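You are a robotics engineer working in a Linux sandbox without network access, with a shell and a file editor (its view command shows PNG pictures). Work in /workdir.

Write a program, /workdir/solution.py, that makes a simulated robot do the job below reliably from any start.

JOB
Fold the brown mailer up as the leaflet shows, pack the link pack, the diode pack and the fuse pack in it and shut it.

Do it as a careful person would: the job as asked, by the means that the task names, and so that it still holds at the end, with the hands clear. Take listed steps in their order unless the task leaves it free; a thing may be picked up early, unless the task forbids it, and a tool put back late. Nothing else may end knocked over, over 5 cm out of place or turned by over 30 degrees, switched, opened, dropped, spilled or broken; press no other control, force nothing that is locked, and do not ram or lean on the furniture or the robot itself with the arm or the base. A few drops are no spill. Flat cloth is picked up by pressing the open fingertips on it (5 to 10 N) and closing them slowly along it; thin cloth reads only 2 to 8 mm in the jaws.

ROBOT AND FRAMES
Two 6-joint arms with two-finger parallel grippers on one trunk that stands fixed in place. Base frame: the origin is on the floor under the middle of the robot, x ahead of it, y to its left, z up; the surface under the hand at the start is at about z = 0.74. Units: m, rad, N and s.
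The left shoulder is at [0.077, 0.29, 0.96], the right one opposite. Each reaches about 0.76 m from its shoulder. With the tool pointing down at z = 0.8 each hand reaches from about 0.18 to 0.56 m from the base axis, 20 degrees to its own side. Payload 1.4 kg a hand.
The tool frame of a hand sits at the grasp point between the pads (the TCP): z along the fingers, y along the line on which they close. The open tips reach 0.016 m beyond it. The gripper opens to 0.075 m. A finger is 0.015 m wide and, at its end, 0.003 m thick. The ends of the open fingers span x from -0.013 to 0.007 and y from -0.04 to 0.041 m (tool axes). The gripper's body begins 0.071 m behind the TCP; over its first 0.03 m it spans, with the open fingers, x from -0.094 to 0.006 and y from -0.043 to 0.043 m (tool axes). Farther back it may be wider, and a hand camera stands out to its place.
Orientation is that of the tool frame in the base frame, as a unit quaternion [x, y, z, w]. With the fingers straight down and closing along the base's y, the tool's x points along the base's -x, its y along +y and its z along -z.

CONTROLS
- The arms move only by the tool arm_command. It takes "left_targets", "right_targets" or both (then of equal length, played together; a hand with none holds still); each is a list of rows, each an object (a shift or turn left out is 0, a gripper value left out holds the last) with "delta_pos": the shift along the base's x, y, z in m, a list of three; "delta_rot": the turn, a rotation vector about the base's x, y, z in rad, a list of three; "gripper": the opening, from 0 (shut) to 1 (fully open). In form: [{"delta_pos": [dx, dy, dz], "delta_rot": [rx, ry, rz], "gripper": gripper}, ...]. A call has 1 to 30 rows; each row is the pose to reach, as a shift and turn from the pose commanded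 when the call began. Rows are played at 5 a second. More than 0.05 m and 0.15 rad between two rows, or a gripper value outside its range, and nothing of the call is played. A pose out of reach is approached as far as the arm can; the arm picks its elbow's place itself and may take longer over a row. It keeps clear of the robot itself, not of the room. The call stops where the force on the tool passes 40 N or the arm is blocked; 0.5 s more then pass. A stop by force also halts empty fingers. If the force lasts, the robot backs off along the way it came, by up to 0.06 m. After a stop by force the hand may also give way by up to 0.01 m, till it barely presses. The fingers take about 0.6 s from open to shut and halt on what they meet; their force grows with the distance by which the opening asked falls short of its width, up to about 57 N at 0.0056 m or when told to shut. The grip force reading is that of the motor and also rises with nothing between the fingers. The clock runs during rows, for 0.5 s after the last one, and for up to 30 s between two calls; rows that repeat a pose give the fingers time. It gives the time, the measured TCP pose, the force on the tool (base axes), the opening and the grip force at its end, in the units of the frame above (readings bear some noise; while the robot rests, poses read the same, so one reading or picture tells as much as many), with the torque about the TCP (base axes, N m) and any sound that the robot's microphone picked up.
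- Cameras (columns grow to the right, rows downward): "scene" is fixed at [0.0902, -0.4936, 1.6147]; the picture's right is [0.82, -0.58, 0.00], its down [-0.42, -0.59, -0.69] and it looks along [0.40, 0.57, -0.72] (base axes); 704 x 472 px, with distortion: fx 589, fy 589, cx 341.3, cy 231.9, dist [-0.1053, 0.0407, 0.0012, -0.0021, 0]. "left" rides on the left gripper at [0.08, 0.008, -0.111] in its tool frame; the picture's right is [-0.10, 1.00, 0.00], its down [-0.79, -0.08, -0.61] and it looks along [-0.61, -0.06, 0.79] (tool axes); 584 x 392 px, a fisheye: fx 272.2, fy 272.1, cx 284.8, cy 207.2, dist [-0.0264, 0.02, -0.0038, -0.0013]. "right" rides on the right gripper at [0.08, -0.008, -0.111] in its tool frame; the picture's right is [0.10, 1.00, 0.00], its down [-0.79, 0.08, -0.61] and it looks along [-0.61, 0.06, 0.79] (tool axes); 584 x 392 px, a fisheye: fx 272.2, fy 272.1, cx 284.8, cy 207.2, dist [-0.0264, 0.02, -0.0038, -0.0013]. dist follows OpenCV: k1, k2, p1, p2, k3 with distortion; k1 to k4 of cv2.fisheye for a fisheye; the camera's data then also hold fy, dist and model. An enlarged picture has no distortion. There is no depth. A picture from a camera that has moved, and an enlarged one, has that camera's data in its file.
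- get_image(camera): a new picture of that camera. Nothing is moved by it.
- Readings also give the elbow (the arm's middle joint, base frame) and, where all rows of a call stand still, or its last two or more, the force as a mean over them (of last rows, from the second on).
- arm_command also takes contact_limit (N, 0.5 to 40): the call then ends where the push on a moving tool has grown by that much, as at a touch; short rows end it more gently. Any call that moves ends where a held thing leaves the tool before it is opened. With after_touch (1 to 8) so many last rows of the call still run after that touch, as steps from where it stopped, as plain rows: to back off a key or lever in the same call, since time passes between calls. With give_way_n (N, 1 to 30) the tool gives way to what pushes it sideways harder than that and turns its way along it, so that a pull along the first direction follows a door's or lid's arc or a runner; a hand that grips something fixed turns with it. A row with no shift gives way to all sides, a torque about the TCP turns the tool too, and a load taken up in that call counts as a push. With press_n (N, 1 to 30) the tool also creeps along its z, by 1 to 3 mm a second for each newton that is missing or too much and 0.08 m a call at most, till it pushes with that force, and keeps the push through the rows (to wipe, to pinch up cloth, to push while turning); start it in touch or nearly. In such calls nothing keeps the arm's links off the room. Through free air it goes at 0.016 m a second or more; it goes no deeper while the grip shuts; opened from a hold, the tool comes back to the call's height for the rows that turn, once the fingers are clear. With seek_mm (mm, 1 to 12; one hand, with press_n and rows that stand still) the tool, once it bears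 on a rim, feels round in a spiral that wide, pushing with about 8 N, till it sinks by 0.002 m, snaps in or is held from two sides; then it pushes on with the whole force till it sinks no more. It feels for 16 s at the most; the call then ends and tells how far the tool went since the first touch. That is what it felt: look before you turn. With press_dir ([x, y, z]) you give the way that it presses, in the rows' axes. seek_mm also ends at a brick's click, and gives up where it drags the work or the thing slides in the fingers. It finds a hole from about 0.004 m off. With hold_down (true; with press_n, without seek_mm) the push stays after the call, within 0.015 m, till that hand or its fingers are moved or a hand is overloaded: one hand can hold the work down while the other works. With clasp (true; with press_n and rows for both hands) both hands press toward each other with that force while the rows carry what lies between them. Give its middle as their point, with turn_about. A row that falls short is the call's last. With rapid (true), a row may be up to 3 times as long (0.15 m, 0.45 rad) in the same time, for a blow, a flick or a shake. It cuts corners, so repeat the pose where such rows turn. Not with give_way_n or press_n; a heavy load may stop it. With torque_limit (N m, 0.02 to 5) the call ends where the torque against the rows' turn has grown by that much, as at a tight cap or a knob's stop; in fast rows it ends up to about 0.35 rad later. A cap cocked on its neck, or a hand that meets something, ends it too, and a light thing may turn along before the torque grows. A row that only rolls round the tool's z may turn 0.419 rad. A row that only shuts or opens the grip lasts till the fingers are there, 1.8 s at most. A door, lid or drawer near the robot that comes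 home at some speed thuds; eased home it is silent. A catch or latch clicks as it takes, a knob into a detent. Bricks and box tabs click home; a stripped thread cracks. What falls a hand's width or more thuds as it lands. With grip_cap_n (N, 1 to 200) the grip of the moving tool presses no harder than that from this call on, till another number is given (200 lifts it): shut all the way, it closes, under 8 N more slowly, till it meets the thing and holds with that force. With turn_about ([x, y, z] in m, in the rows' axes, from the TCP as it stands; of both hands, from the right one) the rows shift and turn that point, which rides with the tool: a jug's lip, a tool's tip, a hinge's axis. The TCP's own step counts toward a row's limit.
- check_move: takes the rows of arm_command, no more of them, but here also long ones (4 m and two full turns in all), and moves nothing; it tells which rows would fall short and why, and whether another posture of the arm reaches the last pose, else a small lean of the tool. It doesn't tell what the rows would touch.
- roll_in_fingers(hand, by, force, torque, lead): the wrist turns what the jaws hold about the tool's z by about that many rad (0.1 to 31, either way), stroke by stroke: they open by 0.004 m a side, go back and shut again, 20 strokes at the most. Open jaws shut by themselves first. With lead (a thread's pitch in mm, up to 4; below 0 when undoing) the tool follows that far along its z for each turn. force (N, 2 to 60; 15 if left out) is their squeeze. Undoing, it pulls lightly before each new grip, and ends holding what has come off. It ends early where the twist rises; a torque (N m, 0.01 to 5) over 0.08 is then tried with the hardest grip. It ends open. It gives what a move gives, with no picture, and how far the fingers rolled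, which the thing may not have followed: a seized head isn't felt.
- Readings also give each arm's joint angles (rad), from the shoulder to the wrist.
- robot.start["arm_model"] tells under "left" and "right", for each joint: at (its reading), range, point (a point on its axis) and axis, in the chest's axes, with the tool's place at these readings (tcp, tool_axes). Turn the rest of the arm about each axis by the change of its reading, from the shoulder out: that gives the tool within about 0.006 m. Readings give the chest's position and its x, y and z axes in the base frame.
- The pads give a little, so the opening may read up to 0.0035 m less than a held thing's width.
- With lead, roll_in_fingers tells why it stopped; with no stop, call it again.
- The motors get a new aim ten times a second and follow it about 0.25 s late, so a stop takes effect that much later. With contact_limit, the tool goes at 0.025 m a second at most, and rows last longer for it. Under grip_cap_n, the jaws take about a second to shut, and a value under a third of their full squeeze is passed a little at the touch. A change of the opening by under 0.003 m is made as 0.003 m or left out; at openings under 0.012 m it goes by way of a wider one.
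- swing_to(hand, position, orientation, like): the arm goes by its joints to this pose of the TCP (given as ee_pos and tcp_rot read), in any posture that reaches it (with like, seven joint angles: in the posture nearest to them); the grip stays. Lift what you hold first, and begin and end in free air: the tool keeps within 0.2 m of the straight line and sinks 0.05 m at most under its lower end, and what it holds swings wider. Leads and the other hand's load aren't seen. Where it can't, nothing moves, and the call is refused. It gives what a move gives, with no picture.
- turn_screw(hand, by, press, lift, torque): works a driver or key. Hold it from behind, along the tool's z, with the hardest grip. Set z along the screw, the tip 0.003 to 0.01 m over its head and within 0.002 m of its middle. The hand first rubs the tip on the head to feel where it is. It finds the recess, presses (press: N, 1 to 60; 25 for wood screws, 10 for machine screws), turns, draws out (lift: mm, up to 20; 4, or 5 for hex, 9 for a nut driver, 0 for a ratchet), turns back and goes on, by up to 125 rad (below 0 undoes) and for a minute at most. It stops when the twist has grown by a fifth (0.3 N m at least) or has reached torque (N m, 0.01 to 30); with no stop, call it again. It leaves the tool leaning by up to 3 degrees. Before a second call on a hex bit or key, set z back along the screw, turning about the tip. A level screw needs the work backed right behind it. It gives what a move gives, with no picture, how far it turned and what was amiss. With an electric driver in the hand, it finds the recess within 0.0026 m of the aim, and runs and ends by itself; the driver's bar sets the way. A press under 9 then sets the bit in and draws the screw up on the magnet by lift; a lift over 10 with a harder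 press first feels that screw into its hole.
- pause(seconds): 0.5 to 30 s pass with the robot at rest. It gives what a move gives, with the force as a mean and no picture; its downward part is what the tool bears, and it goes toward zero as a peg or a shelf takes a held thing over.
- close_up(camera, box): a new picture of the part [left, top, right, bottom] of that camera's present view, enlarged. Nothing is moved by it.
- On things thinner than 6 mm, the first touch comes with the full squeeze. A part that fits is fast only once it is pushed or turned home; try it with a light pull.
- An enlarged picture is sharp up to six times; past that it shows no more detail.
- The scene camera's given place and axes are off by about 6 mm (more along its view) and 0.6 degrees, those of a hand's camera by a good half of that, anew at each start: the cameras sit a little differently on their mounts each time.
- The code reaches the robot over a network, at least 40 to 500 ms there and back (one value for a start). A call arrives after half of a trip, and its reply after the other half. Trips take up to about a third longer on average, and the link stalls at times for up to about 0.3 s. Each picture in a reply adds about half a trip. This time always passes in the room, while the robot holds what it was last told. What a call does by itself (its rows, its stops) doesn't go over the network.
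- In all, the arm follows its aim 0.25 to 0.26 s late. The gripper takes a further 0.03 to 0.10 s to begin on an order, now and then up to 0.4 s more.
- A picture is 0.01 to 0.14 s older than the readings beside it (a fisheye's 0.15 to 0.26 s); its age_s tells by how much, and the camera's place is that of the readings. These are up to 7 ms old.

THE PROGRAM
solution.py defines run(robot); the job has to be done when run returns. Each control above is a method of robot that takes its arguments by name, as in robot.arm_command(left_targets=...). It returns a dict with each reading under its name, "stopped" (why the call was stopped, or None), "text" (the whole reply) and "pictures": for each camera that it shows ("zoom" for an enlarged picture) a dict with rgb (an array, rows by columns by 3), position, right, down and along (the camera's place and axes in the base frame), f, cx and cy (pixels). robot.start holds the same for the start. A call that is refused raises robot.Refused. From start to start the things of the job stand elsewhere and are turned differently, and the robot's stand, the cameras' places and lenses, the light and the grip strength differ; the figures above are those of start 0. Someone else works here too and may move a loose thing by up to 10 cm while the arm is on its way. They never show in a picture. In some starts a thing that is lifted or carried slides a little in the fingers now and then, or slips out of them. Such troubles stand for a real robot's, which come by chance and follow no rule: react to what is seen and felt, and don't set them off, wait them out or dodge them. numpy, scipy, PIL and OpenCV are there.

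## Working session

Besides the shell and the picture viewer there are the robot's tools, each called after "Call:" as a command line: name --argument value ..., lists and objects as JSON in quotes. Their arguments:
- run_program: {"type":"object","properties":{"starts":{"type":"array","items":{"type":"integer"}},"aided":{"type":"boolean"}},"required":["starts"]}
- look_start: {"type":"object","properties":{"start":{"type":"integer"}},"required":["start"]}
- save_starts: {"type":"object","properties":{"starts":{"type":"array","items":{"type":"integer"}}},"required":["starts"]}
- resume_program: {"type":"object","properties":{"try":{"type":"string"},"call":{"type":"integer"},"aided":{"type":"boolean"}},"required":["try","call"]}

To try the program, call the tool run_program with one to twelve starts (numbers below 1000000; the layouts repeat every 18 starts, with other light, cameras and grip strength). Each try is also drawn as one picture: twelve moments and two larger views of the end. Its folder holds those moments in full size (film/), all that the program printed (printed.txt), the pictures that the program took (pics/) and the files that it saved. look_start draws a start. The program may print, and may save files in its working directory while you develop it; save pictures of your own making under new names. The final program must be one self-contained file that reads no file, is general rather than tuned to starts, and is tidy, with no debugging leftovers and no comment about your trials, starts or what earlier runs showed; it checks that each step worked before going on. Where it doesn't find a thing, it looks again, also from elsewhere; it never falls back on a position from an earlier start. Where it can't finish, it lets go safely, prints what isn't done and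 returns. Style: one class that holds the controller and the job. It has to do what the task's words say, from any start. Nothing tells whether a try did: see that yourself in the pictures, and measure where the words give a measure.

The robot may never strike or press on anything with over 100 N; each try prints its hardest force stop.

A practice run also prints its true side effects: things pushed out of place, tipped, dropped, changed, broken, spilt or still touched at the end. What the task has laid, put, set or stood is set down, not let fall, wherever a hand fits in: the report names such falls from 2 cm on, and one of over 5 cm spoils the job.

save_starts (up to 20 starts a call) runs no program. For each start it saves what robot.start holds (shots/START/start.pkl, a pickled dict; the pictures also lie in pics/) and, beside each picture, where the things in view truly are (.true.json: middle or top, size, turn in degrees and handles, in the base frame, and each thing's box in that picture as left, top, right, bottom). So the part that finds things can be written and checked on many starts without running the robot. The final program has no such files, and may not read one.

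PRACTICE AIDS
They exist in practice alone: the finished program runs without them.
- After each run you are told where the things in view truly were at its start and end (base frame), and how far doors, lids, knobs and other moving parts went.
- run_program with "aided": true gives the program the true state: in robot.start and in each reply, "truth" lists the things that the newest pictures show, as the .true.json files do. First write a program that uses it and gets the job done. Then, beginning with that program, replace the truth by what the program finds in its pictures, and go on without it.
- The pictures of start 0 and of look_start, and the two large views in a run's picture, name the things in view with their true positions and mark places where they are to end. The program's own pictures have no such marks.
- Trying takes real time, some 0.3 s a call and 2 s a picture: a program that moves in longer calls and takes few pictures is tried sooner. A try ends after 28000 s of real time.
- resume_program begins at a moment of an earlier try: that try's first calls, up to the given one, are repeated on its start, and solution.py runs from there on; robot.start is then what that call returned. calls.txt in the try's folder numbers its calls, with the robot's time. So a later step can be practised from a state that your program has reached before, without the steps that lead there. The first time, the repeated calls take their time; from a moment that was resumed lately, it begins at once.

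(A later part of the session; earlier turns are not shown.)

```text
truly, at the end (base frame, m): brown mailer left wall top middle [0.384, 0.184, 0.807], turned to 89.0 degrees (shut 90.0, open 0.0); brown mailer right wall top middle [0.388, -0.016, 0.807], turned to 89.1 degrees (shut 90.0, open 0.0); brown mailer left outer wall middle [0.384, 0.187, 0.774], turned to 89.6 degrees (shut 90.0, open 0.0); brown mailer right outer wall middle [0.388, -0.02, 0.774], turned to 89.6 degrees (shut 90.0, open 0.0); brown mailer left inner wall middle [0.384, 0.18, 0.775], turned to 90.4 degrees (shut 90.0, open 0.0); brown mailer left lid wing middle [0.385, 0.175, 0.78], turned to 92.1 degrees (shut 90.0, open 0.0); brown mailer right inner wall middle [0.388, -0.013, 0.775], turned to 90.2 degrees (shut 90.0, open 0.0); brown mailer right lid wing middle [0.389, -0.007, 0.78], turned to 92.8 degrees (shut 90.0, open 0.0); four-stud strip middle [0.33, -0.25, 0.745], turned -3.0 degrees; three-stud strip middle [0.35, -0.3, 0.745], turned 1.0 degrees; brown mailer lid middle [0.386, 0.084, 0.804], turned to 91.0 degrees (shut 90.0, open 0.0); brown mailer front wall middle [0.329, 0.083, 0.774], turned to 89.2 degrees (shut 90.0, open 0.0); brown mailer tuck flap middle [0.332, 0.083, 0.773], turned to 88.9 degrees (shut 90.0, open 0.0); five-stud strip middle [0.5, -0.265, 0.745], turned 2.0 degrees; brown mailer back wall middle [0.442, 0.085, 0.774], turned to 91.1 degrees (shut 90.0, open 0.0); two-stud strip middle [0.31, -0.355, 0.745], turned -5.0 degrees
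truly, parts that move: brown mailer right front ear turns from 90 (shut) to 0 (open) degrees: -0 at the start, -27.6 to 150.1 on the way, 89.5 at the end; brown mailer left outer wall turns from 90 (shut) to 0 (open) degrees: -0 at the start, -0.1 to 90.4 on the way, 89.6 at the end; brown mailer right wall top turns from 90 (shut) to 0 (open) degrees: 0 at the start, -0.5 to 90.1 on the way, 89.1 at the end; brown mailer left front ear turns from 90 (shut) to 0 (open) degrees: -0 at the start, -27.6 to 150.1 on the way, 89.5 at the end; brown mailer right outer wall turns from 90 (shut) to 0 (open) degrees: -0 at the start, -0.1 to 90.4 on the way, 89.6 at the end; brown mailer left wall top turns from 90 (shut) to 0 (open) degrees: 0 at the start, -0.6 to 91 on the way, 89 at the end; brown mailer right inner wall turns from 90 (shut) to 0 (open) degrees: 0 at the start, 0 to 135.5 on the way, 90.2 at the end; brown mailer left inner wall turns from 90 (shut) to 0 (open) degrees: 0 at the start, 0 to 137.4 on the way, 90.4 at the end

start 157: the program ran to its end; ended at 945 s after 410 calls; force stops 0; side effects: none; picture: runs/085_start157/film.png
truly, at the start (base frame, m): brown mailer middle [0.413, 0.042, 0.741], turned -102.0 degrees; link pack middle [0.526, -0.263, 0.748], turned 15.0 degrees; brown mailer inside top [0.417, 0.041, 0.743], turned -102.0 degrees; diode pack middle [0.66, -0.188, 0.748], turned 40.0 degrees; fuse pack middle [0.656, 0.285, 0.748], turned -26.0 degrees; two-stud strip middle [0.36, -0.455, 0.745], turned -5.0 degrees; three-stud strip middle [0.4, -0.4, 0.745], turned 1.0 degrees; orange riser middle [0.45, -0.45, 0.745], turned -86.0 degrees; brown mailer left front ear middle [0.354, 0.183, 0.741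], turned to -0.0 degrees (shut 90.0, open 0.0); brown mailer front wall middle [0.326, 0.061, 0.741], turned to 0.0 degrees (shut 90.0, open 0.0); four-stud strip middle [0.38, -0.35, 0.745], turned -3.0 degrees; brown mailer left outer wall middle [0.442, 0.175, 0.741], turned to -0.0 degrees (shut 90.0, open 0.0); brown mailer left wall top middle [0.45, 0.21, 0.741], turned to 0.0 degrees (shut 90.0, open 0.0); brown mailer left inner wall middle [0.457, 0.244, 0.741], turned to 0.0 degrees (shut 90.0, open 0.0); orange riser middle [0.54, -0.44, 0.745], turned -95.0 degrees; beige fuse middle [0.415, -0.765, 0.745], turned -2.0 degrees
truly, at the end (base frame, m): brown mailer right wall top middle [0.403, -0.05, 0.807], turned to 89.9 degrees (shut 90.0, open 0.0); brown mailer left wall top middle [0.398, 0.15, 0.807], turned to 89.0 degrees (shut 90.0, open 0.0); brown mailer right outer wall middle [0.403, -0.054, 0.774], turned to 89.6 degrees (shut 90.0, open 0.0); brown mailer left outer wall middle [0.398, 0.153, 0.774], turned to 89.6 degrees (shut 90.0, open 0.0); brown mailer right inner wall middle [0.403, -0.046, 0.775], turned to 89.4 degrees (shut 90.0, open 0.0); brown mailer right lid wing middle [0.404, -0.04, 0.78], turned to 93.8 degrees (shut 90.0, open 0.0); brown mailer left inner wall middle [0.398, 0.146, 0.775], turned to 90.4 degrees (shut 90.0, open 0.0); brown mailer left lid wing middle [0.4, 0.14, 0.78], turned to 94.5 degrees (shut 90.0, open 0.0); brown mailer lid middle [0.401, 0.05, 0.804], turned to 91.3 degrees (shut 90.0, open 0.0); brown mailer front wall middle [0.344, 0.049, 0.774], turned to 89.2 degrees (shut 90.0, open 0.0); brown mailer tuck flap middle [0.347, 0.049, 0.773], turned to 88.3 degrees (shut 90.0, open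 0.0); four-stud strip middle [0.38, -0.35, 0.745], turned -3.0 degrees; three-stud strip middle [0.4, -0.4, 0.745], turned 1.0 degrees; five-stud strip middle [0.55, -0.365, 0.745], turned 2.0 degrees; two-stud strip middle [0.36, -0.455, 0.745], turned -5.0 degrees; orange riser middle [0.45, -0.45, 0.745], turned -86.0 degrees
truly, parts that move: brown mailer left front ear turns from 90 (shut) to 0 (open) degrees: -0 at the start, -20 to 149.6 on the way, 89.5 at the end; brown mailer front wall turns from 90 (shut) to 0 (open) degrees: 0 at the start, 0 to 143.7 on the way, 89.2 at the end; brown mailer left outer wall turns from 90 (shut) to 0 (open) degrees: -0 at the start, -0.1 to 90.4 on the way, 89.6 at the end; brown mailer left wall top turns from 90 (shut) to 0 (open) degrees: 0 at the start, -1 to 90.8 on the way, 89 at the end; brown mailer left inner wall turns from 90 (shut) to 0 (open) degrees: 0 at the start, 0 to 133.7 on the way, 90.4 at the end; brown mailer right front ear turns from 90 (shut) to 0 (open) degrees: -0 at the start, -20 to 149.3 on the way, 89.5 at the end; brown mailer right wall top turns from 90 (shut) to 0 (open) degrees: 0 at the start, -0.9 to 90.9 on the way, 89.9 at the end; brown mailer right inner wall turns from 90 (shut) to 0 (open) degrees: 0 at the start, 0 to 140.1 on the way, 89.4 at the end
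Setback: the front did not stay folded

start 158: the program ran to its end; ended at 889 s after 384 calls; force stops 0; side effects: none; picture: runs/085_start158/film.png
truly, at the start (base frame, m): brown mailer middle [0.408, 0.047, 0.741], turned -87.0 degrees; link pack middle [0.554, -0.221, 0.748], turned 10.0 degrees; brown mailer inside top [0.412, 0.047, 0.743], turned -87.0 degrees; diode pack middle [0.682, -0.205, 0.748], turned 91.0 degrees; fuse pack middle [0.583, 0.293, 0.748], turned -79.0 degrees; two-stud strip middle [0.36, -0.405, 0.745], turned -5.0 degrees; brown mailer left front ear middle [0.314, 0.167, 0.741], turned to -0.0 degrees (shut 90.0, open 0.0); orange riser middle [0.45, -0.4, 0.745], turned -86.0 degrees; three-stud strip middle [0.4, -0.35, 0.745], turned 1.0 degrees; brown mailer left outer wall middle [0.401, 0.183, 0.741], turned to -0.0 degrees (shut 90.0, open 0.0); brown mailer front wall middle [0.32, 0.042, 0.741], turned to 0.0 degrees (shut 90.0, open 0.0); brown mailer left wall top middle [0.399, 0.219, 0.741], turned to 0.0 degrees (shut 90.0, open 0.0); brown mailer left inner wall middle [0.397, 0.254, 0.741], turned to 0.0 degrees (shut 90.0, open 0.0); beige fuse middle [0.415, -0.715, 0.745], turned -2.0 degrees; four-stud strip middle [0.38, -0.3, 0.745], turned -3.0 degrees; brown mailer left back ear middle [0.489, 0.177, 0.741], turned to 0.0 degrees (shut 90.0, open 0.0)
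truly, at the end (base frame, m): brown mailer right wall top middle [0.373, -0.057, 0.807], turned to 88.4 degrees (shut 90.0, open 0.0); brown mailer left wall top middle [0.381, 0.144, 0.807], turned to 89.1 degrees (shut 90.0, open 0.0); brown mailer right outer wall middle [0.373, -0.06, 0.774], turned to 89.6 degrees (shut 90.0, open 0.0); brown mailer right lid wing middle [0.375, -0.047, 0.78], turned to 92.4 degrees (shut 90.0, open 0.0); brown mailer right inner wall middle [0.374, -0.053, 0.775], turned to 90.9 degrees (shut 90.0, open 0.0); brown mailer left outer wall middle [0.381, 0.147, 0.774], turned to 89.6 degrees (shut 90.0, open 0.0); brown mailer left lid wing middle [0.381, 0.135, 0.78], turned to 91.1 degrees (shut 90.0, open 0.0); brown mailer left inner wall middle [0.381, 0.14, 0.775], turned to 90.2 degrees (shut 90.0, open 0.0); four-stud strip middle [0.38, -0.3, 0.745], turned -3.0 degrees; brown mailer lid middle [0.377, 0.044, 0.804], turned to 91.2 degrees (shut 90.0, open 0.0); brown mailer front wall middle [0.32, 0.046, 0.774], turned to 89.2 degrees (shut 90.0, open 0.0); three-stud strip middle [0.4, -0.35, 0.745], turned 1.0 degrees; two-stud strip middle [0.36, -0.405, 0.745], turned -5.0 degrees; five-stud strip middle [0.55, -0.315, 0.745], turned 2.0 degrees; orange riser middle [0.45, -0.4, 0.745], turned -86.0 degrees; orange riser middle [0.54, -0.39, 0.745], turned -95.0 degrees
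truly, parts that move: brown mailer left front ear turns from 90 (shut) to 0 (open) degrees: -0 at the start, -26 to 150.3 on the way, 89.5 at the end; brown mailer left outer wall turns from 90 (shut) to 0 (open) degrees: -0 at the start, -0.1 to 90.4 on the way, 89.6 at the end; brown mailer front wall turns from 90 (shut) to 0 (open) degrees: 0 at the start, 0 to 145.9 on the way, 89.2 at the end; brown mailer left wall top turns from 90 (shut) to 0 (open) degrees: 0 at the start, -0.1 to 91 on the way, 89.1 at the end; brown mailer left inner wall turns from 90 (shut) to 0 (open) degrees: 0 at the start, 0 to 134 on the way, 90.2 at the end; brown mailer left back ear turns from 90 (shut) to 0 (open) degrees: 0 at the start, 0 to 143.9 on the way, 89.5 at the end; brown mailer right front ear turns from 90 (shut) to 0 (open) degrees: -0 at the start, -26 to 148.9 on the way, 89.5 at the end; brown mailer right outer wall turns from 90 (shut) to 0 (open) degrees: -0 at the start, -0.1 to 90.5 on the way, 89.6 at the end

start 159: the program ran to its end; ended at 821 s after 396 calls; force stops 0; side effects: none; picture: runs/085_start159/film.png
truly, at the start (base frame, m): brown mailer middle [0.333, 0.048, 0.741], turned -81.0 degrees; link pack middle [0.463, -0.242, 0.748], turned 7.0 degrees; brown mailer inside top [0.337, 0.049, 0.743], turned -81.0 degrees; diode pack middle [0.559, -0.167, 0.748], turned -103.0 degrees; fuse pack middle [0.443, 0.308, 0.748], turned -17.0 degrees; brown mailer left outer wall middle [0.312, 0.182, 0.741], turned to -0.0 degrees (shut 90.0, open 0.0); brown mailer left front ear middle [0.227, 0.158, 0.741], turned to -0.0 degrees (shut 90.0, open 0.0); brown mailer left wall top middle [0.306, 0.218, 0.741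], turned to 0.0 degrees (shut 90.0, open 0.0); brown mailer left back ear middle [0.4, 0.185, 0.741], turned to 0.0 degrees (shut 90.0, open 0.0); brown mailer front wall middle [0.245, 0.034, 0.741], turned to 0.0 degrees (shut 90.0, open 0.0); brown mailer left inner wall middle [0.3, 0.252, 0.741], turned to 0.0 degrees (shut 90.0, open 0.0); brown mailer back wall middle [0.421, 0.062, 0.741], turned to -0.0 degrees (shut 90.0, open 0.0); brown mailer right front ear middle [0.266, -0.089, 0.741], turned to -0.0 degrees (shut 90.0, open 0.0); brown mailer right outer wall middle [0.354, -0.086, 0.741], turned to -0.0 degrees (shut 90.0, open 0.0); brown mailer right wall top middle [0.36, -0.122, 0.741], turned to 0.0 degrees (shut 90.0, open 0.0); brown mailer left lid wing middle [0.489, 0.19, 0.741], turned to 0.0 degrees (shut 90.0, open 0.0)
truly, at the end (base frame, m): brown mailer right wall top middle [0.393, -0.019, 0.807], turned to 88.4 degrees (shut 90.0, open 0.0); brown mailer left wall top middle [0.382, 0.182, 0.807], turned to 88.9 degrees (shut 90.0, open 0.0); brown mailer right outer wall middle [0.393, -0.022, 0.774], turned to 89.6 degrees (shut 90.0, open 0.0); brown mailer left outer wall middle [0.382, 0.185, 0.774], turned to 89.6 degrees (shut 90.0, open 0.0); brown mailer right inner wall middle [0.393, -0.015, 0.775], turned to 91.0 degrees (shut 90.0, open 0.0); brown mailer right lid wing middle [0.393, -0.009, 0.78], turned to 93.1 degrees (shut 90.0, open 0.0); brown mailer left inner wall middle [0.382, 0.178, 0.775], turned to 90.4 degrees (shut 90.0, open 0.0); brown mailer left lid wing middle [0.384, 0.172, 0.78], turned to 92.8 degrees (shut 90.0, open 0.0); brown mailer lid middle [0.388, 0.081, 0.804], turned to 91.3 degrees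 (shut 90.0, open 0.0); four-stud strip middle [0.28, -0.3, 0.745], turned -3.0 degrees; brown mailer front wall middle [0.331, 0.078, 0.774], turned to 89.2 degrees (shut 90.0, open 0.0); brown mailer tuck flap middle [0.334, 0.079, 0.773], turned to 88.3 degrees (shut 90.0, open 0.0); five-stud strip middle [0.45, -0.315, 0.745], turned 2.0 degrees; three-stud strip middle [0.3, -0.35, 0.745], turned 1.0 degrees; orange riser middle [0.35, -0.4, 0.745], turned -86.0 degrees; orange riser middle [0.44, -0.39, 0.745], turned -95.0 degrees
truly, parts that move: brown mailer left outer wall turns from 90 (shut) to 0 (open) degrees: -0 at the start, -0.1 to 90.4 on the way, 89.6 at the end; brown mailer left front ear turns from 90 (shut) to 0 (open) degrees: -0 at the start, -25.4 to 149.9 on the way, 89.5 at the end; brown mailer left wall top turns from 90 (shut) to 0 (open) degrees: 0 at the start, -0.1 to 90.1 on the way, 88.9 at the end; brown mailer left back ear turns from 90 (shut) to 0 (open) degrees: 0 at the start, 0 to 151 on the way, 89.5 at the end; brown mailer front wall turns from 90 (shut) to 0 (open) degrees: 0 at the start, 0 to 145.7 on the way, 89.2 at the end; brown mailer left inner wall turns from 90 (shut) to 0 (open) degrees: 0 at the start, 0 to 135.5 on the way, 90.4 at the end; brown mailer back wall turns from 90 (shut) to 0 (open) degrees: -0 at the start, -0.1 to 91.2 on the way, 91.2 at the end; brown mailer right front ear turns from 90 (shut) to 0 (open) degrees: -0 at the start, -25.4 to 150.4 on the way, 89.5 at the end
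Setback: the flap would not give way

start 160: the program ran to its end; ended at 952 s after 394 calls; force stops 0; side effects: none; picture: runs/085_start160/film.png
truly, at the start (base frame, m): brown mailer middle [0.376, 0.082, 0.741], turned -103.0 degrees; link pack middle [0.329, -0.274, 0.748], turned 164.0 degrees; brown mailer inside top [0.38, 0.081, 0.743], turned -103.0 degrees; diode pack middle [0.473, -0.193, 0.748], turned 22.0 degrees; fuse pack middle [0.615, 0.227, 0.748], turned 175.0 degrees; brown mailer right inner wall middle [0.329, -0.12, 0.741], turned to 0.0 degrees (shut 90.0, open 0.0); brown mailer right wall top middle [0.337, -0.086, 0.741], turned to 0.0 degrees (shut 90.0, open 0.0); brown mailer front wall middle [0.29, 0.102, 0.741], turned to 0.0 degrees (shut 90.0, open 0.0); brown mailer right outer wall middle [0.345, -0.051, 0.741], turned to -0.0 degrees (shut 90.0, open 0.0); brown mailer right back ear middle [0.433, -0.06, 0.741], turned to 0.0 degrees (shut 90.0, open 0.0); four-stud strip middle [0.33, -0.35, 0.745], turned -3.0 degrees; brown mailer left front ear middle [0.32, 0.223, 0.741], turned to -0.0 degrees (shut 90.0, open 0.0); brown mailer right front ear middle [0.263, -0.02, 0.741], turned to -0.0 degrees (shut 90.0, open 0.0); brown mailer left outer wall middle [0.407, 0.214, 0.741], turned to -0.0 degrees (shut 90.0, open 0.0); brown mailer back wall middle [0.463, 0.061, 0.741], turned to -0.0 degrees (shut 90.0, open 0.0); three-stud strip middle [0.35, -0.4, 0.745], turned 1.0 degrees
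truly, at the end (base frame, m): brown mailer right wall top middle [0.394, -0.06, 0.807], turned to 89.5 degrees (shut 90.0, open 0.0); brown mailer left wall top middle [0.401, 0.14, 0.807], turned to 89.2 degrees (shut 90.0, open 0.0); brown mailer right outer wall middle [0.394, -0.064, 0.774], turned to 89.6 degrees (shut 90.0, open 0.0); brown mailer right lid wing middle [0.395, -0.053, 0.78], turned to 89.1 degrees (shut 90.0, open 0.0); brown mailer right inner wall middle [0.394, -0.056, 0.775], turned to 89.9 degrees (shut 90.0, open 0.0); brown mailer left outer wall middle [0.401, 0.143, 0.774], turned to 89.6 degrees (shut 90.0, open 0.0); brown mailer left lid wing middle [0.402, 0.132, 0.78], turned to 89.1 degrees (shut 90.0, open 0.0); brown mailer left inner wall middle [0.401, 0.136, 0.775], turned to 90.2 degrees (shut 90.0, open 0.0); brown mailer lid middle [0.398, 0.04, 0.804], turned to 91.3 degrees (shut 90.0, open 0.0); brown mailer front wall middle [0.341, 0.042, 0.774], turned to 89.2 degrees (shut 90.0, open 0.0); brown mailer tuck flap middle [0.344, 0.042, 0.773], turned to 88.3 degrees (shut 90.0, open 0.0); four-stud strip middle [0.33, -0.35, 0.745], turned -3.0 degrees; three-stud strip middle [0.35, -0.4, 0.745], turned 1.0 degrees; five-stud strip middle [0.5, -0.365, 0.745], turned 2.0 degrees; orange riser middle [0.4, -0.45, 0.745], turned -86.0 degrees; two-stud strip middle [0.31, -0.455, 0.745], turned -5.0 degrees
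truly, parts that move: brown mailer right inner wall turns from 90 (shut) to 0 (open) degrees: 0 at the start, 0 to 137.9 on the way, 89.9 at the end; brown mailer right wall top turns from 90 (shut) to 0 (open) degrees: 0 at the start, -0.3 to 90.6 on the way, 89.5 at the end; brown mailer front wall turns from 90 (shut) to 0 (open) degrees: 0 at the start, 0 to 143.5 on the way, 89.2 at the end; brown mailer right outer wall turns from 90 (shut) to 0 (open) degrees: -0 at the start, -0.1 to 90.5 on the way, 89.6 at the end; brown mailer right back ear turns from 90 (shut) to 0 (open) degrees: 0 at the start, 0 to 154 on the way, 89.5 at the end; brown mailer left front ear turns from 90 (shut) to 0 (open) degrees: -0 at the start, -19.4 to 149.8 on the way, 89.5 at the end; brown mailer right front ear turns from 90 (shut) to 0 (open) degrees: -0 at the start, -19.4 to 149.6 on the way, 89.5 at the end; brown mailer left outer wall turns from 90 (shut) to 0 (open) degrees: -0 at the start, -0.1 to 90.4 on the way, 89.6 at the end

start 161: the program ran to its end; ended at 832 s after 401 calls; force stops 0; side effects: none; picture: runs/085_start161/film.png
truly, at the start (base frame, m): brown mailer middle [0.392, 0.054, 0.741], turned -126.0 degrees; link pack middle [0.3, -0.24, 0.748], turned -41.0 degrees; brown mailer inside top [0.395, 0.051, 0.743], turned -126.0 degrees; diode pack middle [0.494, -0.282, 0.748], turned 77.0 degrees; fuse pack middle [0.655, 0.283, 0.748], turned -61.0 degrees; brown mailer front wall middle [0.32, 0.106, 0.741], turned to 0.0 degrees (shut 90.0, open 0.0); brown mailer right back ear middle [0.39, -0.099, 0.741], turned to 0.0 degrees (shut 90.0, open 0.0); brown mailer right inner wall middle [0.271, -0.114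, 0.741], turned to 0.0 degrees (shut 90.0, open 0.0); brown mailer right wall top middle [0.292, -0.086, 0.741], turned to 0.0 degrees (shut 90.0, open 0.0); brown mailer left front ear middle [0.394, 0.206, 0.741], turned to -0.0 degrees (shut 90.0, open 0.0); brown mailer right lid wing middle [0.468, -0.144, 0.741], turned to 0.0 degrees (shut 90.0, open 0.0); brown mailer right outer wall middle [0.313, -0.057, 0.741], turned to -0.0 degrees (shut 90.0, open 0.0); brown mailer right front ear middle [0.248, 0.003, 0.741], turned to -0.0 degrees (shut 90.0, open 0.0); brown mailer left outer wall middle [0.471, 0.164, 0.741], turned to -0.0 degrees (shut 90.0, open 0.0); four-stud strip middle [0.33, -0.35, 0.745], turned -3.0 degrees; brown mailer left wall top middle [0.492, 0.193, 0.741], turned to 0.0 degrees (shut 90.0, open 0.0)
truly, at the end (base frame, m): brown mailer middle [0.388, 0.048, 0.741], turned -89.0 degrees; brown mailer right wall top middle [0.39, -0.053, 0.807], turned to 89.7 degrees (shut 90.0, open 0.0); brown mailer left wall top middle [0.387, 0.148, 0.807], turned to 88.9 degrees (shut 90.0, open 0.0); brown mailer right outer wall middle [0.39, -0.056, 0.774], turned to 89.6 degrees (shut 90.0, open 0.0); brown mailer right inner wall middle [0.389, -0.049, 0.775], turned to 89.6 degrees (shut 90.0, open 0.0); brown mailer right lid wing middle [0.391, -0.043, 0.78], turned to 92.4 degrees (shut 90.0, open 0.0); brown mailer left outer wall middle [0.387, 0.151, 0.774], turned to 89.6 degrees (shut 90.0, open 0.0); brown mailer left inner wall middle [0.387, 0.144, 0.775], turned to 90.5 degrees (shut 90.0, open 0.0); brown mailer left lid wing middle [0.388, 0.139, 0.78], turned to 90.9 degrees (shut 90.0, open 0.0); brown mailer lid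 middle [0.389, 0.048, 0.804], turned to 91.2 degrees (shut 90.0, open 0.0); brown mailer front wall middle [0.331, 0.047, 0.774], turned to 89.2 degrees (shut 90.0, open 0.0); brown mailer tuck flap middle [0.334, 0.047, 0.773], turned to 88.4 degrees (shut 90.0, open 0.0); four-stud strip middle [0.33, -0.35, 0.745], turned -3.0 degrees; brown mailer back wall middle [0.444, 0.048, 0.774], turned to 91.2 degrees (shut 90.0, open 0.0); three-stud strip middle [0.35, -0.4, 0.745], turned 1.0 degrees; five-stud strip middle [0.5, -0.365, 0.745], turned 2.0 degrees
truly, parts that move: brown mailer front wall turns from 90 (shut) to 0 (open) degrees: 0 at the start, 0 to 147.2 on the way, 89.2 at the end; brown mailer right back ear turns from 90 (shut) to 0 (open) degrees: 0 at the start, 0 to 153.8 on the way, 89.5 at the end; brown mailer right inner wall turns from 90 (shut) to 0 (open) degrees: 0 at the start, 0 to 135.6 on the way, 89.6 at the end; brown mailer right wall top turns from 90 (shut) to 0 (open) degrees: 0 at the start, -0.9 to 90.7 on the way, 89.7 at the end; brown mailer left front ear turns from 90 (shut) to 0 (open) degrees: -0 at the start, -28.1 to 149.6 on the way, 89.5 at the end; brown mailer right lid wing turns from 90 (shut) to 0 (open) degrees: 0 at the start, -10.8 to 163.3 on the way, 92.4 at the end; brown mailer right outer wall turns from 90 (shut) to 0 (open) degrees: -0 at the start, -0.1 to 90.4 on the way, 89.6 at the end; brown mailer right front ear turns from 90 (shut) to 0 (open) degrees: -0 at the start, -28.1 to 150.5 on the way, 89.5 at the end

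start 163: the program ran to its end; ended at 829 s after 412 calls; force stops 0; side effects: none; picture: runs/085_start163/film.png
truly, at the start (base frame, m): brown mailer middle [0.272, -0.003, 0.741], turned -69.0 degrees; link pack middle [0.581, -0.307, 0.748], turned -126.0 degrees; brown mailer inside top [0.276, -0.001, 0.743], turned -69.0 degrees; diode pack middle [0.511, -0.189, 0.748], turned 24.0 degrees; fuse pack middle [0.488, 0.261, 0.748], turned 121.0 degrees; brown mailer back wall middle [0.356, 0.029, 0.741], turned to -0.0 degrees (shut 90.0, open 0.0); brown mailer left back ear middle [0.31, 0.145, 0.741], turned to 0.0 degrees (shut 90.0, open 0.0); brown mailer lid middle [0.437, 0.06, 0.741], turned to -0.0 degrees (shut 90.0, open 0.0); brown mailer left lid wing middle [0.396, 0.168, 0.741], turned to 0.0 degrees (shut 90.0, open 0.0); brown mailer left outer wall middle [0.224, 0.124, 0.741], turned to -0.0 degrees (shut 90.0, open 0.0); brown mailer left wall top middle [0.212, 0.158, 0.741], turned to 0.0 degrees (shut 90.0, open 0.0); two-stud strip middle [0.26, -0.455, 0.745], turned -5.0 degrees; brown mailer left inner wall middle [0.199, 0.191, 0.741], turned to 0.0 degrees (shut 90.0, open 0.0); brown mailer front wall middle [0.189, -0.034, 0.741], turned to 0.0 degrees (shut 90.0, open 0.0); brown mailer right back ear middle [0.398, -0.089, 0.741], turned to 0.0 degrees (shut 90.0, open 0.0); brown mailer left front ear middle [0.146, 0.083, 0.741], turned to -0.0 degrees (shut 90.0, open 0.0)
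truly, at the end (base frame, m): brown mailer right wall top middle [0.415, -0.062, 0.806], turned to 90.6 degrees (shut 90.0, open 0.0); brown mailer left wall top middle [0.401, 0.138, 0.807], turned to 89.8 degrees (shut 90.0, open 0.0); brown mailer right outer wall middle [0.415, -0.065, 0.774], turned to 89.6 degrees (shut 90.0, open 0.0); brown mailer right inner wall middle [0.415, -0.058, 0.774], turned to 88.8 degrees (shut 90.0, open 0.0); brown mailer left outer wall middle [0.4, 0.141, 0.774], turned to 89.6 degrees (shut 90.0, open 0.0); brown mailer right lid wing middle [0.415, -0.052, 0.78], turned to 95.3 degrees (shut 90.0, open 0.0); brown mailer left inner wall middle [0.401, 0.134, 0.775], turned to 89.6 degrees (shut 90.0, open 0.0); brown mailer left lid wing middle [0.402, 0.128, 0.78], turned to 94.0 degrees (shut 90.0, open 0.0); brown mailer lid middle [0.408, 0.038, 0.804], turned to 91.3 degrees (shut 90.0, open 0.0); brown mailer front wall middle [0.351, 0.034, 0.774], turned to 89.3 degrees (shut 90.0, open 0.0); brown mailer tuck flap middle [0.354, 0.034, 0.773], turned to 88.3 degrees (shut 90.0, open 0.0); four-stud strip middle [0.28, -0.35, 0.745], turned -3.0 degrees; five-stud strip middle [0.45, -0.365, 0.745], turned 2.0 degrees; three-stud strip middle [0.3, -0.4, 0.745], turned 1.0 degrees; orange riser middle [0.35, -0.45, 0.745], turned -86.0 degrees; orange riser middle [0.44, -0.44, 0.745], turned -95.0 degrees
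truly, parts that move: brown mailer back wall turns from 90 (shut) to 0 (open) degrees: -0 at the start, -0.1 to 91.2 on the way, 91.2 at the end; brown mailer left back ear turns from 90 (shut) to 0 (open) degrees: 0 at the start, -0.1 to 148.2 on the way, 89.5 at the end; brown mailer lid turns from 90 (shut) to 0 (open) degrees: -0 at the start, -5.3 to 91.3 on the way, 91.3 at the end; brown mailer left lid wing turns from 90 (shut) to 0 (open) degrees: 0 at the start, -1.1 to 159.6 on the way, 94 at the end; brown mailer left outer wall turns from 90 (shut) to 0 (open) degrees: -0 at the start, -0.1 to 90.4 on the way, 89.6 at the end; brown mailer left wall top turns from 90 (shut) to 0 (open) degrees: 0 at the start, -0.7 to 91.3 on the way, 89.8 at the end; brown mailer left inner wall turns from 90 (shut) to 0 (open) degrees: 0 at the start, 0 to 135.2 on the way, 89.6 at the end; brown mailer front wall turns from 90 (shut) to 0 (open) degrees: 0 at the start, 0 to 146.9 on the way, 89.3 at the end
Setback: the front did not stay folded

start 165: the program ran to its end; ended at 794 s after 388 calls; force stops 0; side effects: none; picture: runs/085_start165/film.png
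truly, at the start (base frame, m): brown mailer middle [0.341, 0.039, 0.741], turned -76.0 degrees; link pack middle [0.271, -0.219, 0.748], turned 149.0 degrees; brown mailer inside top [0.345, 0.04, 0.743], turned -76.0 degrees; diode pack middle [0.598, -0.239, 0.748], turned 1.0 degrees; fuse pack middle [0.443, 0.302, 0.748], turned -44.0 degrees; brown mailer right inner wall middle [0.392, -0.162, 0.741], turned to 0.0 degrees (shut 90.0, open 0.0); brown mailer right wall top middle [0.383, -0.128, 0.741], turned to 0.0 degrees (shut 90.0, open 0.0); brown mailer right outer wall middle [0.374, -0.093, 0.741], turned to -0.0 degrees (shut 90.0, open 0.0); brown mailer right front ear middle [0.287, -0.104, 0.741], turned to -0.0 degrees (shut 90.0, open 0.0); four-stud strip middle [0.33, -0.3, 0.745], turned -3.0 degrees; brown mailer right back ear middle [0.457, -0.061, 0.741], turned to 0.0 degrees (shut 90.0, open 0.0); brown mailer left outer wall middle [0.308, 0.17, 0.741], turned to -0.0 degrees (shut 90.0, open 0.0); brown mailer left wall top middle [0.299, 0.205, 0.741], turned to 0.0 degrees (shut 90.0, open 0.0); brown mailer left front ear middle [0.225, 0.138, 0.741], turned to -0.0 degrees (shut 90.0, open 0.0); brown mailer left back ear middle [0.395, 0.181, 0.741], turned to 0.0 degrees (shut 90.0, open 0.0); brown mailer left inner wall middle [0.29, 0.239, 0.741], turned to 0.0 degrees (shut 90.0, open 0.0)
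truly, at the end (base frame, m): brown mailer right wall top middle [0.392, -0.051, 0.807], turned to 88.0 degrees (shut 90.0, open 0.0); brown mailer left wall top middle [0.385, 0.149, 0.807], turned to 88.8 degrees (shut 90.0, open 0.0); brown mailer right outer wall middle [0.392, -0.055, 0.774], turned to 89.6 degrees (shut 90.0, open 0.0); brown mailer right lid wing middle [0.393, -0.043, 0.78], turned to 89.1 degrees (shut 90.0, open 0.0); brown mailer left outer wall middle [0.385, 0.152, 0.774], turned to 89.6 degrees (shut 90.0, open 0.0); brown mailer right inner wall middle [0.392, -0.048, 0.775], turned to 91.4 degrees (shut 90.0, open 0.0); brown mailer left inner wall middle [0.386, 0.145, 0.775], turned to 90.6 degrees (shut 90.0, open 0.0); brown mailer left lid wing middle [0.387, 0.139, 0.78], turned to 95.4 degrees (shut 90.0, open 0.0); four-stud strip middle [0.33, -0.3, 0.745], turned -3.0 degrees; brown mailer lid middle [0.389, 0.049, 0.804], turned to 91.3 degrees (shut 90.0, open 0.0); brown mailer front wall middle [0.332, 0.047, 0.774], turned to 89.2 degrees (shut 90.0, open 0.0); three-stud strip middle [0.35, -0.35, 0.745], turned 1.0 degrees; five-stud strip middle [0.5, -0.315, 0.745], turned 2.0 degrees; two-stud strip middle [0.31, -0.405, 0.745], turned -5.0 degrees; orange riser middle [0.4, -0.4, 0.745], turned -86.0 degrees; orange riser middle [0.49, -0.39, 0.745], turned -95.0 degrees
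truly, parts that move: brown mailer right inner wall turns from 90 (shut) to 0 (open) degrees: 0 at the start, 0 to 136.9 on the way, 91.4 at the end; brown mailer right wall top turns from 90 (shut) to 0 (open) degrees: 0 at the start, -0.8 to 88.8 on the way, 88 at the end; brown mailer right outer wall turns from 90 (shut) to 0 (open) degrees: -0 at the start, -0.1 to 90.4 on the way, 89.6 at the end; brown mailer right front ear turns from 90 (shut) to 0 (open) degrees: -0 at the start, -27.9 to 149.9 on the way, 89.5 at the end; brown mailer right back ear turns from 90 (shut) to 0 (open) degrees: 0 at the start, 0 to 156 on the way, 89.5 at the end; brown mailer left outer wall turns from 90 (shut) to 0 (open) degrees: -0 at the start, -0.1 to 90.4 on the way, 89.6 at the end; brown mailer left wall top turns from 90 (shut) to 0 (open) degrees: 0 at the start, -0.6 to 89.9 on the way, 88.8 at the end; brown mailer left front ear turns from 90 (shut) to 0 (open) degrees: -0 at the start, -27.9 to 149.8 on the way, 89.5 at the end

start 167: the program ran to its end; ended at 427 s after 196 calls; force stops 0; side effects: none; picture: runs/085_start167/film.png
truly, at the start (base frame, m): brown mailer middle [0.335, 0.168, 0.741], turned -119.0 degrees; link pack middle [0.397, -0.195, 0.748], turned 27.0 degrees; brown mailer inside top [0.338, 0.166, 0.743], turned -119.0 degrees; diode pack middle [0.577, -0.182, 0.748], turned 30.0 degrees; fuse pack middle [0.563, 0.372, 0.748], turned 45.0 degrees; brown mailer front wall middle [0.257, 0.211, 0.741], turned to 0.0 degrees (shut 90.0, open 0.0); brown mailer right inner wall middle [0.234, -0.013, 0.741], turned to 0.0 degrees (shut 90.0, open 0.0); brown mailer left outer wall middle [0.401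, 0.287, 0.741], turned to -0.0 degrees (shut 90.0, open 0.0); brown mailer right wall top middle [0.251, 0.018, 0.741], turned to 0.0 degrees (shut 90.0, open 0.0); brown mailer left front ear middle [0.319, 0.32, 0.741], turned to -0.0 degrees (shut 90.0, open 0.0); brown mailer back wall middle [0.413, 0.125, 0.741], turned to -0.0 degrees (shut 90.0, open 0.0); brown mailer right outer wall middle [0.269, 0.049, 0.741], turned to -0.0 degrees (shut 90.0, open 0.0); brown mailer right back ear middle [0.351, 0.016, 0.741], turned to 0.0 degrees (shut 90.0, open 0.0); brown mailer left wall top middle [0.419, 0.318, 0.741], turned to 0.0 degrees (shut 90.0, open 0.0); brown mailer left back ear middle [0.472, 0.234, 0.741], turned to 0.0 degrees (shut 90.0, open 0.0); brown mailer right front ear middle [0.197, 0.102, 0.741], turned to -0.0 degrees (shut 90.0, open 0.0)
truly, at the end (base frame, m): brown mailer middle [0.331, 0.095, 0.741], turned -88.0 degrees; link pack middle [0.465, -0.197, 0.748], turned 25.0 degrees; brown mailer inside top [0.335, 0.095, 0.743], turned -88.0 degrees; diode pack middle [0.594, -0.188, 0.748], turned 30.0 degrees; fuse pack middle [0.563, 0.372, 0.748], turned 45.0 degrees; brown mailer left inner wall middle [0.323, 0.299, 0.754], turned to 23.8 degrees (shut 90.0, open 0.0); brown mailer right inner wall middle [0.339, -0.11, 0.753], turned to 20.7 degrees (shut 90.0, open 0.0); brown mailer left wall top middle [0.324, 0.267, 0.742], turned to -0.2 degrees (shut 90.0, open 0.0); brown mailer left front ear middle [0.24, 0.217, 0.752], turned to 0.0 degrees (shut 90.0, open 0.0); brown mailer right front ear middle [0.25, -0.033, 0.752], turned to 0.1 degrees (shut 90.0, open 0.0); brown mailer right wall top middle [0.338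, -0.077, 0.742], turned to -0.7 degrees (shut 90.0, open 0.0); brown mailer left outer wall middle [0.326, 0.231, 0.742], turned to 0.0 degrees (shut 90.0, open 0.0); brown mailer right outer wall middle [0.336, -0.041, 0.742], turned to 0.1 degrees (shut 90.0, open 0.0); four-stud strip middle [0.28, -0.25, 0.745], turned -3.0 degrees; brown mailer left back ear middle [0.414, 0.224, 0.742], turned to 0.1 degrees (shut 90.0, open 0.0); brown mailer right back ear middle [0.424, -0.026, 0.742], turned to 0.1 degrees (shut 90.0, open 0.0)
truly, parts that move: brown mailer front wall turns from 90 (shut) to 0 (open) degrees: 0 at the start, 0 to 46.2 on the way, 19.6 at the end; brown mailer right inner wall turns from 90 (shut) to 0 (open) degrees: 0 at the start, 0 to 49.5 on the way, 20.7 at the end; brown mailer left outer wall turns from 90 (shut) to 0 (open) degrees: -0 at the start, -0.1 to 0.1 on the way, 0 at the end; brown mailer right wall top turns from 90 (shut) to 0 (open) degrees: 0 at the start, -0.8 to 0.9 on the way, -0.7 at the end; brown mailer left front ear turns from 90 (shut) to 0 (open) degrees: -0 at the start, -0 to -0 on the way, 0 at the end; brown mailer back wall turns from 90 (shut) to 0 (open) degrees: -0 at the start, -0 to 0.1 on the way, 0 at the end; brown mailer right outer wall turns from 90 (shut) to 0 (open) degrees: -0 at the start, -0.1 to 0.2 on the way, 0.1 at the end; brown mailer right back ear turns from 90 (shut) to 0 (open) degrees: 0 at the start, -0.1 to 0.1 on the way, 0.1 at the end
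Setback: the left inner did not stay folded
Setback: the front did not stay folded
Setback: the front did not stay folded
Setback: the front did not stay folded
Setback: the front did not stay folded
Setback: the front did not stay folded
Stopped: the front did not stay folded. Not done: raise the front wall, raise the back wall, fold the right back ear, fold the right front ear, fold the left back ear, fold the left front ear, roll in the left side, roll in the right side, pack the link pack, pack the diode pack, pack the fuse pack, fold the tuck flap, fold the right wing, fold the left wing, shut the lid

start 168: the program ran to its end; ended at 888 s after 402 calls; force stops 0; side effects: none; picture: runs/085_start168/film.png
truly, at the start (base frame, m): brown mailer middle [0.436, 0.152, 0.741], turned -88.0 degrees; link pack middle [0.569, -0.149, 0.748], turned 9.0 degrees; brown mailer inside top [0.44, 0.152, 0.743], turned -88.0 degrees; diode pack middle [0.621, -0.052, 0.748], turned -139.0 degrees; fuse pack middle [0.551, 0.445, 0.748], turned -116.0 degrees; brown mailer left front ear middle [0.344, 0.274, 0.741], turned to -0.0 degrees (shut 90.0, open 0.0); brown mailer left outer wall middle [0.431, 0.287, 0.741], turned to -0.0 degrees (shut 90.0, open 0.0); brown mailer left wall top middle [0.43, 0.323, 0.741], turned to 0.0 degrees (shut 90.0, open 0.0); brown mailer front wall middle [0.347, 0.149, 0.741], turned to 0.0 degrees (shut 90.0, open 0.0); brown mailer left inner wall middle [0.429, 0.359, 0.741], turned to 0.0 degrees (shut 90.0, open 0.0); brown mailer left back ear middle [0.519, 0.279, 0.741], turned to 0.0 degrees (shut 90.0, open 0.0); brown mailer back wall middle [0.525, 0.155, 0.741], turned to -0.0 degrees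 (shut 90.0, open 0.0); two-stud strip middle [0.36, -0.305, 0.745], turned -5.0 degrees; brown mailer right front ear middle [0.353, 0.024, 0.741], turned to -0.0 degrees (shut 90.0, open 0.0); brown mailer left lid wing middle [0.609, 0.273, 0.741], turned to 0.0 degrees (shut 90.0, open 0.0); orange riser middle [0.45, -0.3, 0.745], turned -86.0 degrees
truly, at the end (base frame, m): brown mailer right wall top middle [0.401, -0.008, 0.807], turned to 84.8 degrees (shut 90.0, open 0.0); brown mailer left wall top middle [0.402, 0.192, 0.807], turned to 88.7 degrees (shut 90.0, open 0.0); four-stud strip middle [0.38, -0.2, 0.745], turned -3.0 degrees; brown mailer right outer wall middle [0.401, -0.012, 0.774], turned to 89.6 degrees (shut 90.0, open 0.0); brown mailer left outer wall middle [0.402, 0.195, 0.774], turned to 89.6 degrees (shut 90.0, open 0.0); brown mailer right inner wall middle [0.401, -0.005, 0.775], turned to 94.5 degrees (shut 90.0, open 0.0); brown mailer left inner wall middle [0.402, 0.188, 0.775], turned to 90.6 degrees (shut 90.0, open 0.0); brown mailer left lid wing middle [0.403, 0.183, 0.78], turned to 92.6 degrees (shut 90.0, open 0.0); three-stud strip middle [0.4, -0.25, 0.745], turned 1.0 degrees; two-stud strip middle [0.36, -0.305, 0.745], turned -5.0 degrees; brown mailer lid middle [0.402, 0.092, 0.804], turned to 91.3 degrees (shut 90.0, open 0.0); brown mailer front wall middle [0.344, 0.092, 0.774], turned to 89.3 degrees (shut 90.0, open 0.0); orange riser middle [0.45, -0.3, 0.745], turned -86.0 degrees; five-stud strip middle [0.551, -0.224, 0.745], turned 5.0 degrees; orange riser middle [0.54, -0.29, 0.745], turned -95.0 degrees
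truly, parts that move: brown mailer left front ear turns from 90 (shut) to 0 (open) degrees: -0 at the start, -22.4 to 150 on the way, 89.5 at the end; brown mailer left outer wall turns from 90 (shut) to 0 (open) degrees: -0 at the start, -0.1 to 90.4 on the way, 89.6 at the end; brown mailer left wall top turns from 90 (shut) to 0 (open) degrees: 0 at the start, 0 to 90.2 on the way, 88.7 at the end; brown mailer front wall turns from 90 (shut) to 0 (open) degrees: 0 at the start, 0 to 144.6 on the way, 89.3 at the end; brown mailer left inner wall turns from 90 (shut) to 0 (open) degrees: 0 at the start, 0 to 135.2 on the way, 90.6 at the end; brown mailer left back ear turns from 90 (shut) to 0 (open) degrees: 0 at the start, 0 to 148.8 on the way, 89.5 at the end; brown mailer back wall turns from 90 (shut) to 0 (open) degrees: -0 at the start, -0.1 to 91.2 on the way, 91.2 at the end; brown mailer right front ear turns from 90 (shut) to 0 (open) degrees: -0 at the start, -22.4 to 148 on the way, 89.5 at the end
```

```bash
cd /workdir; ls runs/085_start149 runs/085_start149/pics | head -80; sed -n 55,125p runs/085_start149/calls.txt | cut -c1-260; cat dev/pv.py
```

```text
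runs/085_start149:
calls.txt
film
film.png
pics
printed.txt
solution.py

runs/085_start149/pics:
000_left.json
000_left.png
000_right.json
000_right.png
000_scene.json
000_scene.png
002_left.json
002_left.png
003_right.json
003_right.png
006_left.json
006_left.png
007_right.json
007_right.png
009_left.json
009_left.png
010_right.json
010_right.png
013_left.json
013_left.png
014_right.json
014_right.png
017_left.json
017_left.png
018_right.json
018_right.png
020_left.json
020_left.png
021_right.json
021_right.png
024_left.json
024_left.png
025_right.json
025_right.png
028_right.json
028_right.png
035_right.json
035_right.png
039_right.json
039_right.png
047_right.json
047_right.png
051_left.json
051_left.png
052_right.json
052_right.png
065_left.json
065_left.png
066_right.json
066_right.png
068_left.json
068_left.png
069_right.json
069_right.png
081_left.json
081_left.png
082_right.json
082_right.png
084_left.json
084_left.png
085_right.json
085_right.png
096_left.json
096_left.png
097_right.json
097_right.png
110_left.json
110_left.png
124_right.json
124_right.png
139_right.json
55 90.5 s get_image
56 90.7 s get_image
57 93.3 s arm_command
58 95.5 s arm_command
59 96.4 s arm_command
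60 97.2 s arm_command
61 100.0 s arm_command
62 102.2 s arm_command
63 104.2 s arm_command
64 106.5 s arm_command
65 106.6 s get_image
66 106.8 s get_image
67 109.2 s arm_command
68 109.3 s get_image
69 109.5 s get_image
70 112.2 s arm_command
71 113.4 s arm_command
72 114.2 s arm_command
73 115.0 s arm_command
74 117.7 s arm_command
75 119.9 s arm_command
76 121.9 s arm_command
77 124.1 s arm_command
78 124.2 s get_image
79 124.4 s get_image
80 126.5 s arm_command
81 127.7 s arm_command
82 129.5 s arm_command
83 130.9 s arm_command
84 132.3 s arm_command
85 136.8 s arm_command
86 140.2 s arm_command
87 143.5 s arm_command
88 146.0 s arm_command
89 146.1 s get_image
90 148.4 s arm_command
91 149.6 s arm_command
92 151.4 s arm_command
93 152.8 s arm_command
94 154.8 s arm_command
95 159.2 s arm_command
96 162.6 s arm_command
97 165.9 s arm_command
98 168.4 s arm_command
99 170.4 s arm_command
100 172.6 s arm_command
101 172.8 s get_image
102 176.2 s arm_command
103 177.4 s arm_command
104 179.2 s arm_command
105 180.7 s arm_command
106 182.1 s arm_command
107 186.6 s arm_command
108 190.1 s arm_command
109 193.3 s arm_command
110 196.7 s arm_command
111 198.7 s arm_command
112 201.0 s arm_command
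113 201.1 s get_image
114 204.6 s arm_command
115 207.6 s arm_command
116 209.6 s arm_command
117 214.6 s arm_command
118 216.0 s arm_command
119 217.4 s arm_command
120 218.4 s arm_command
121 229.1 s pause
122 232.1 s arm_command
123 234.9 s arm_command
124 238.3 s arm_command
125 240.4 s arm_command
"""Views from a pure run's pics folder."""
exec(open('/workdir/dev/vis.py').read())
import json,os
MOUNT={}
for f in sorted(glob.glob('/workdir/runs/083_start131/v00[12].pkl')):
    d=pickle.load(open(f,'rb')); MOUNT[d['hand']]=d['mount']
class Run:
    def __init__(s,run):
        s.d=f'/workdir/runs/{run}/pics/'; s.names=sorted(f[:-4] for f in os.listdir(s.d) if f.endswith('.png') and 'scene' not in f and not f.startswith('000')); s.greys={h:[] for h in HANDS}
        s.sv=[s.view(n,True) for n in s.names[:14]]
        start=np.zeros(UNKNOWNS); start[PLACE]=find_blank(s.sv,start); s.state=fit(s.sv,start,SPREAD,REACHES)[0]
    def view(s,n,keep=False):
        if isinstance(n,int): n=[x for x in s.names if int(x[:3])==n][0]
        h=n.split('_')[1]; p=json.load(open(s.d+n+'.json')); p['rgb']=np.array(Image.open(s.d+n+'.png').convert('RGB'))
        j=inverse(h,read_camera(p)@invert(MOUNT[h]))[0]
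        return dict(prepare(p,s.greys[h] if keep else list(s.greys[h])),hand=h,mount=MOUNT[h],joints=j+sag(*forward(h,j)),picture=p,n=n)
def setb(state,**k):
    s=state.copy()
    for c,a in k.items(): s[BENDS][CREASES.index(c.replace('_',' '))]=a
    return s
def show(s): return str(np.round(s[PLACE],4))+' '+' '.join(f"{''.join(w[0] for w in c.split()) if ' ' in c else c}={a:.0f}" for c,a in zip(CREASES,s[BENDS]))
def tray(state,x=.395,y=.05):
    s=state.copy(); s[PLACE]=[x,y,0]; s[BENDS]=90
    return setb(s,lid=0,tuck=0,left_wing=0,right_wing=0)
```

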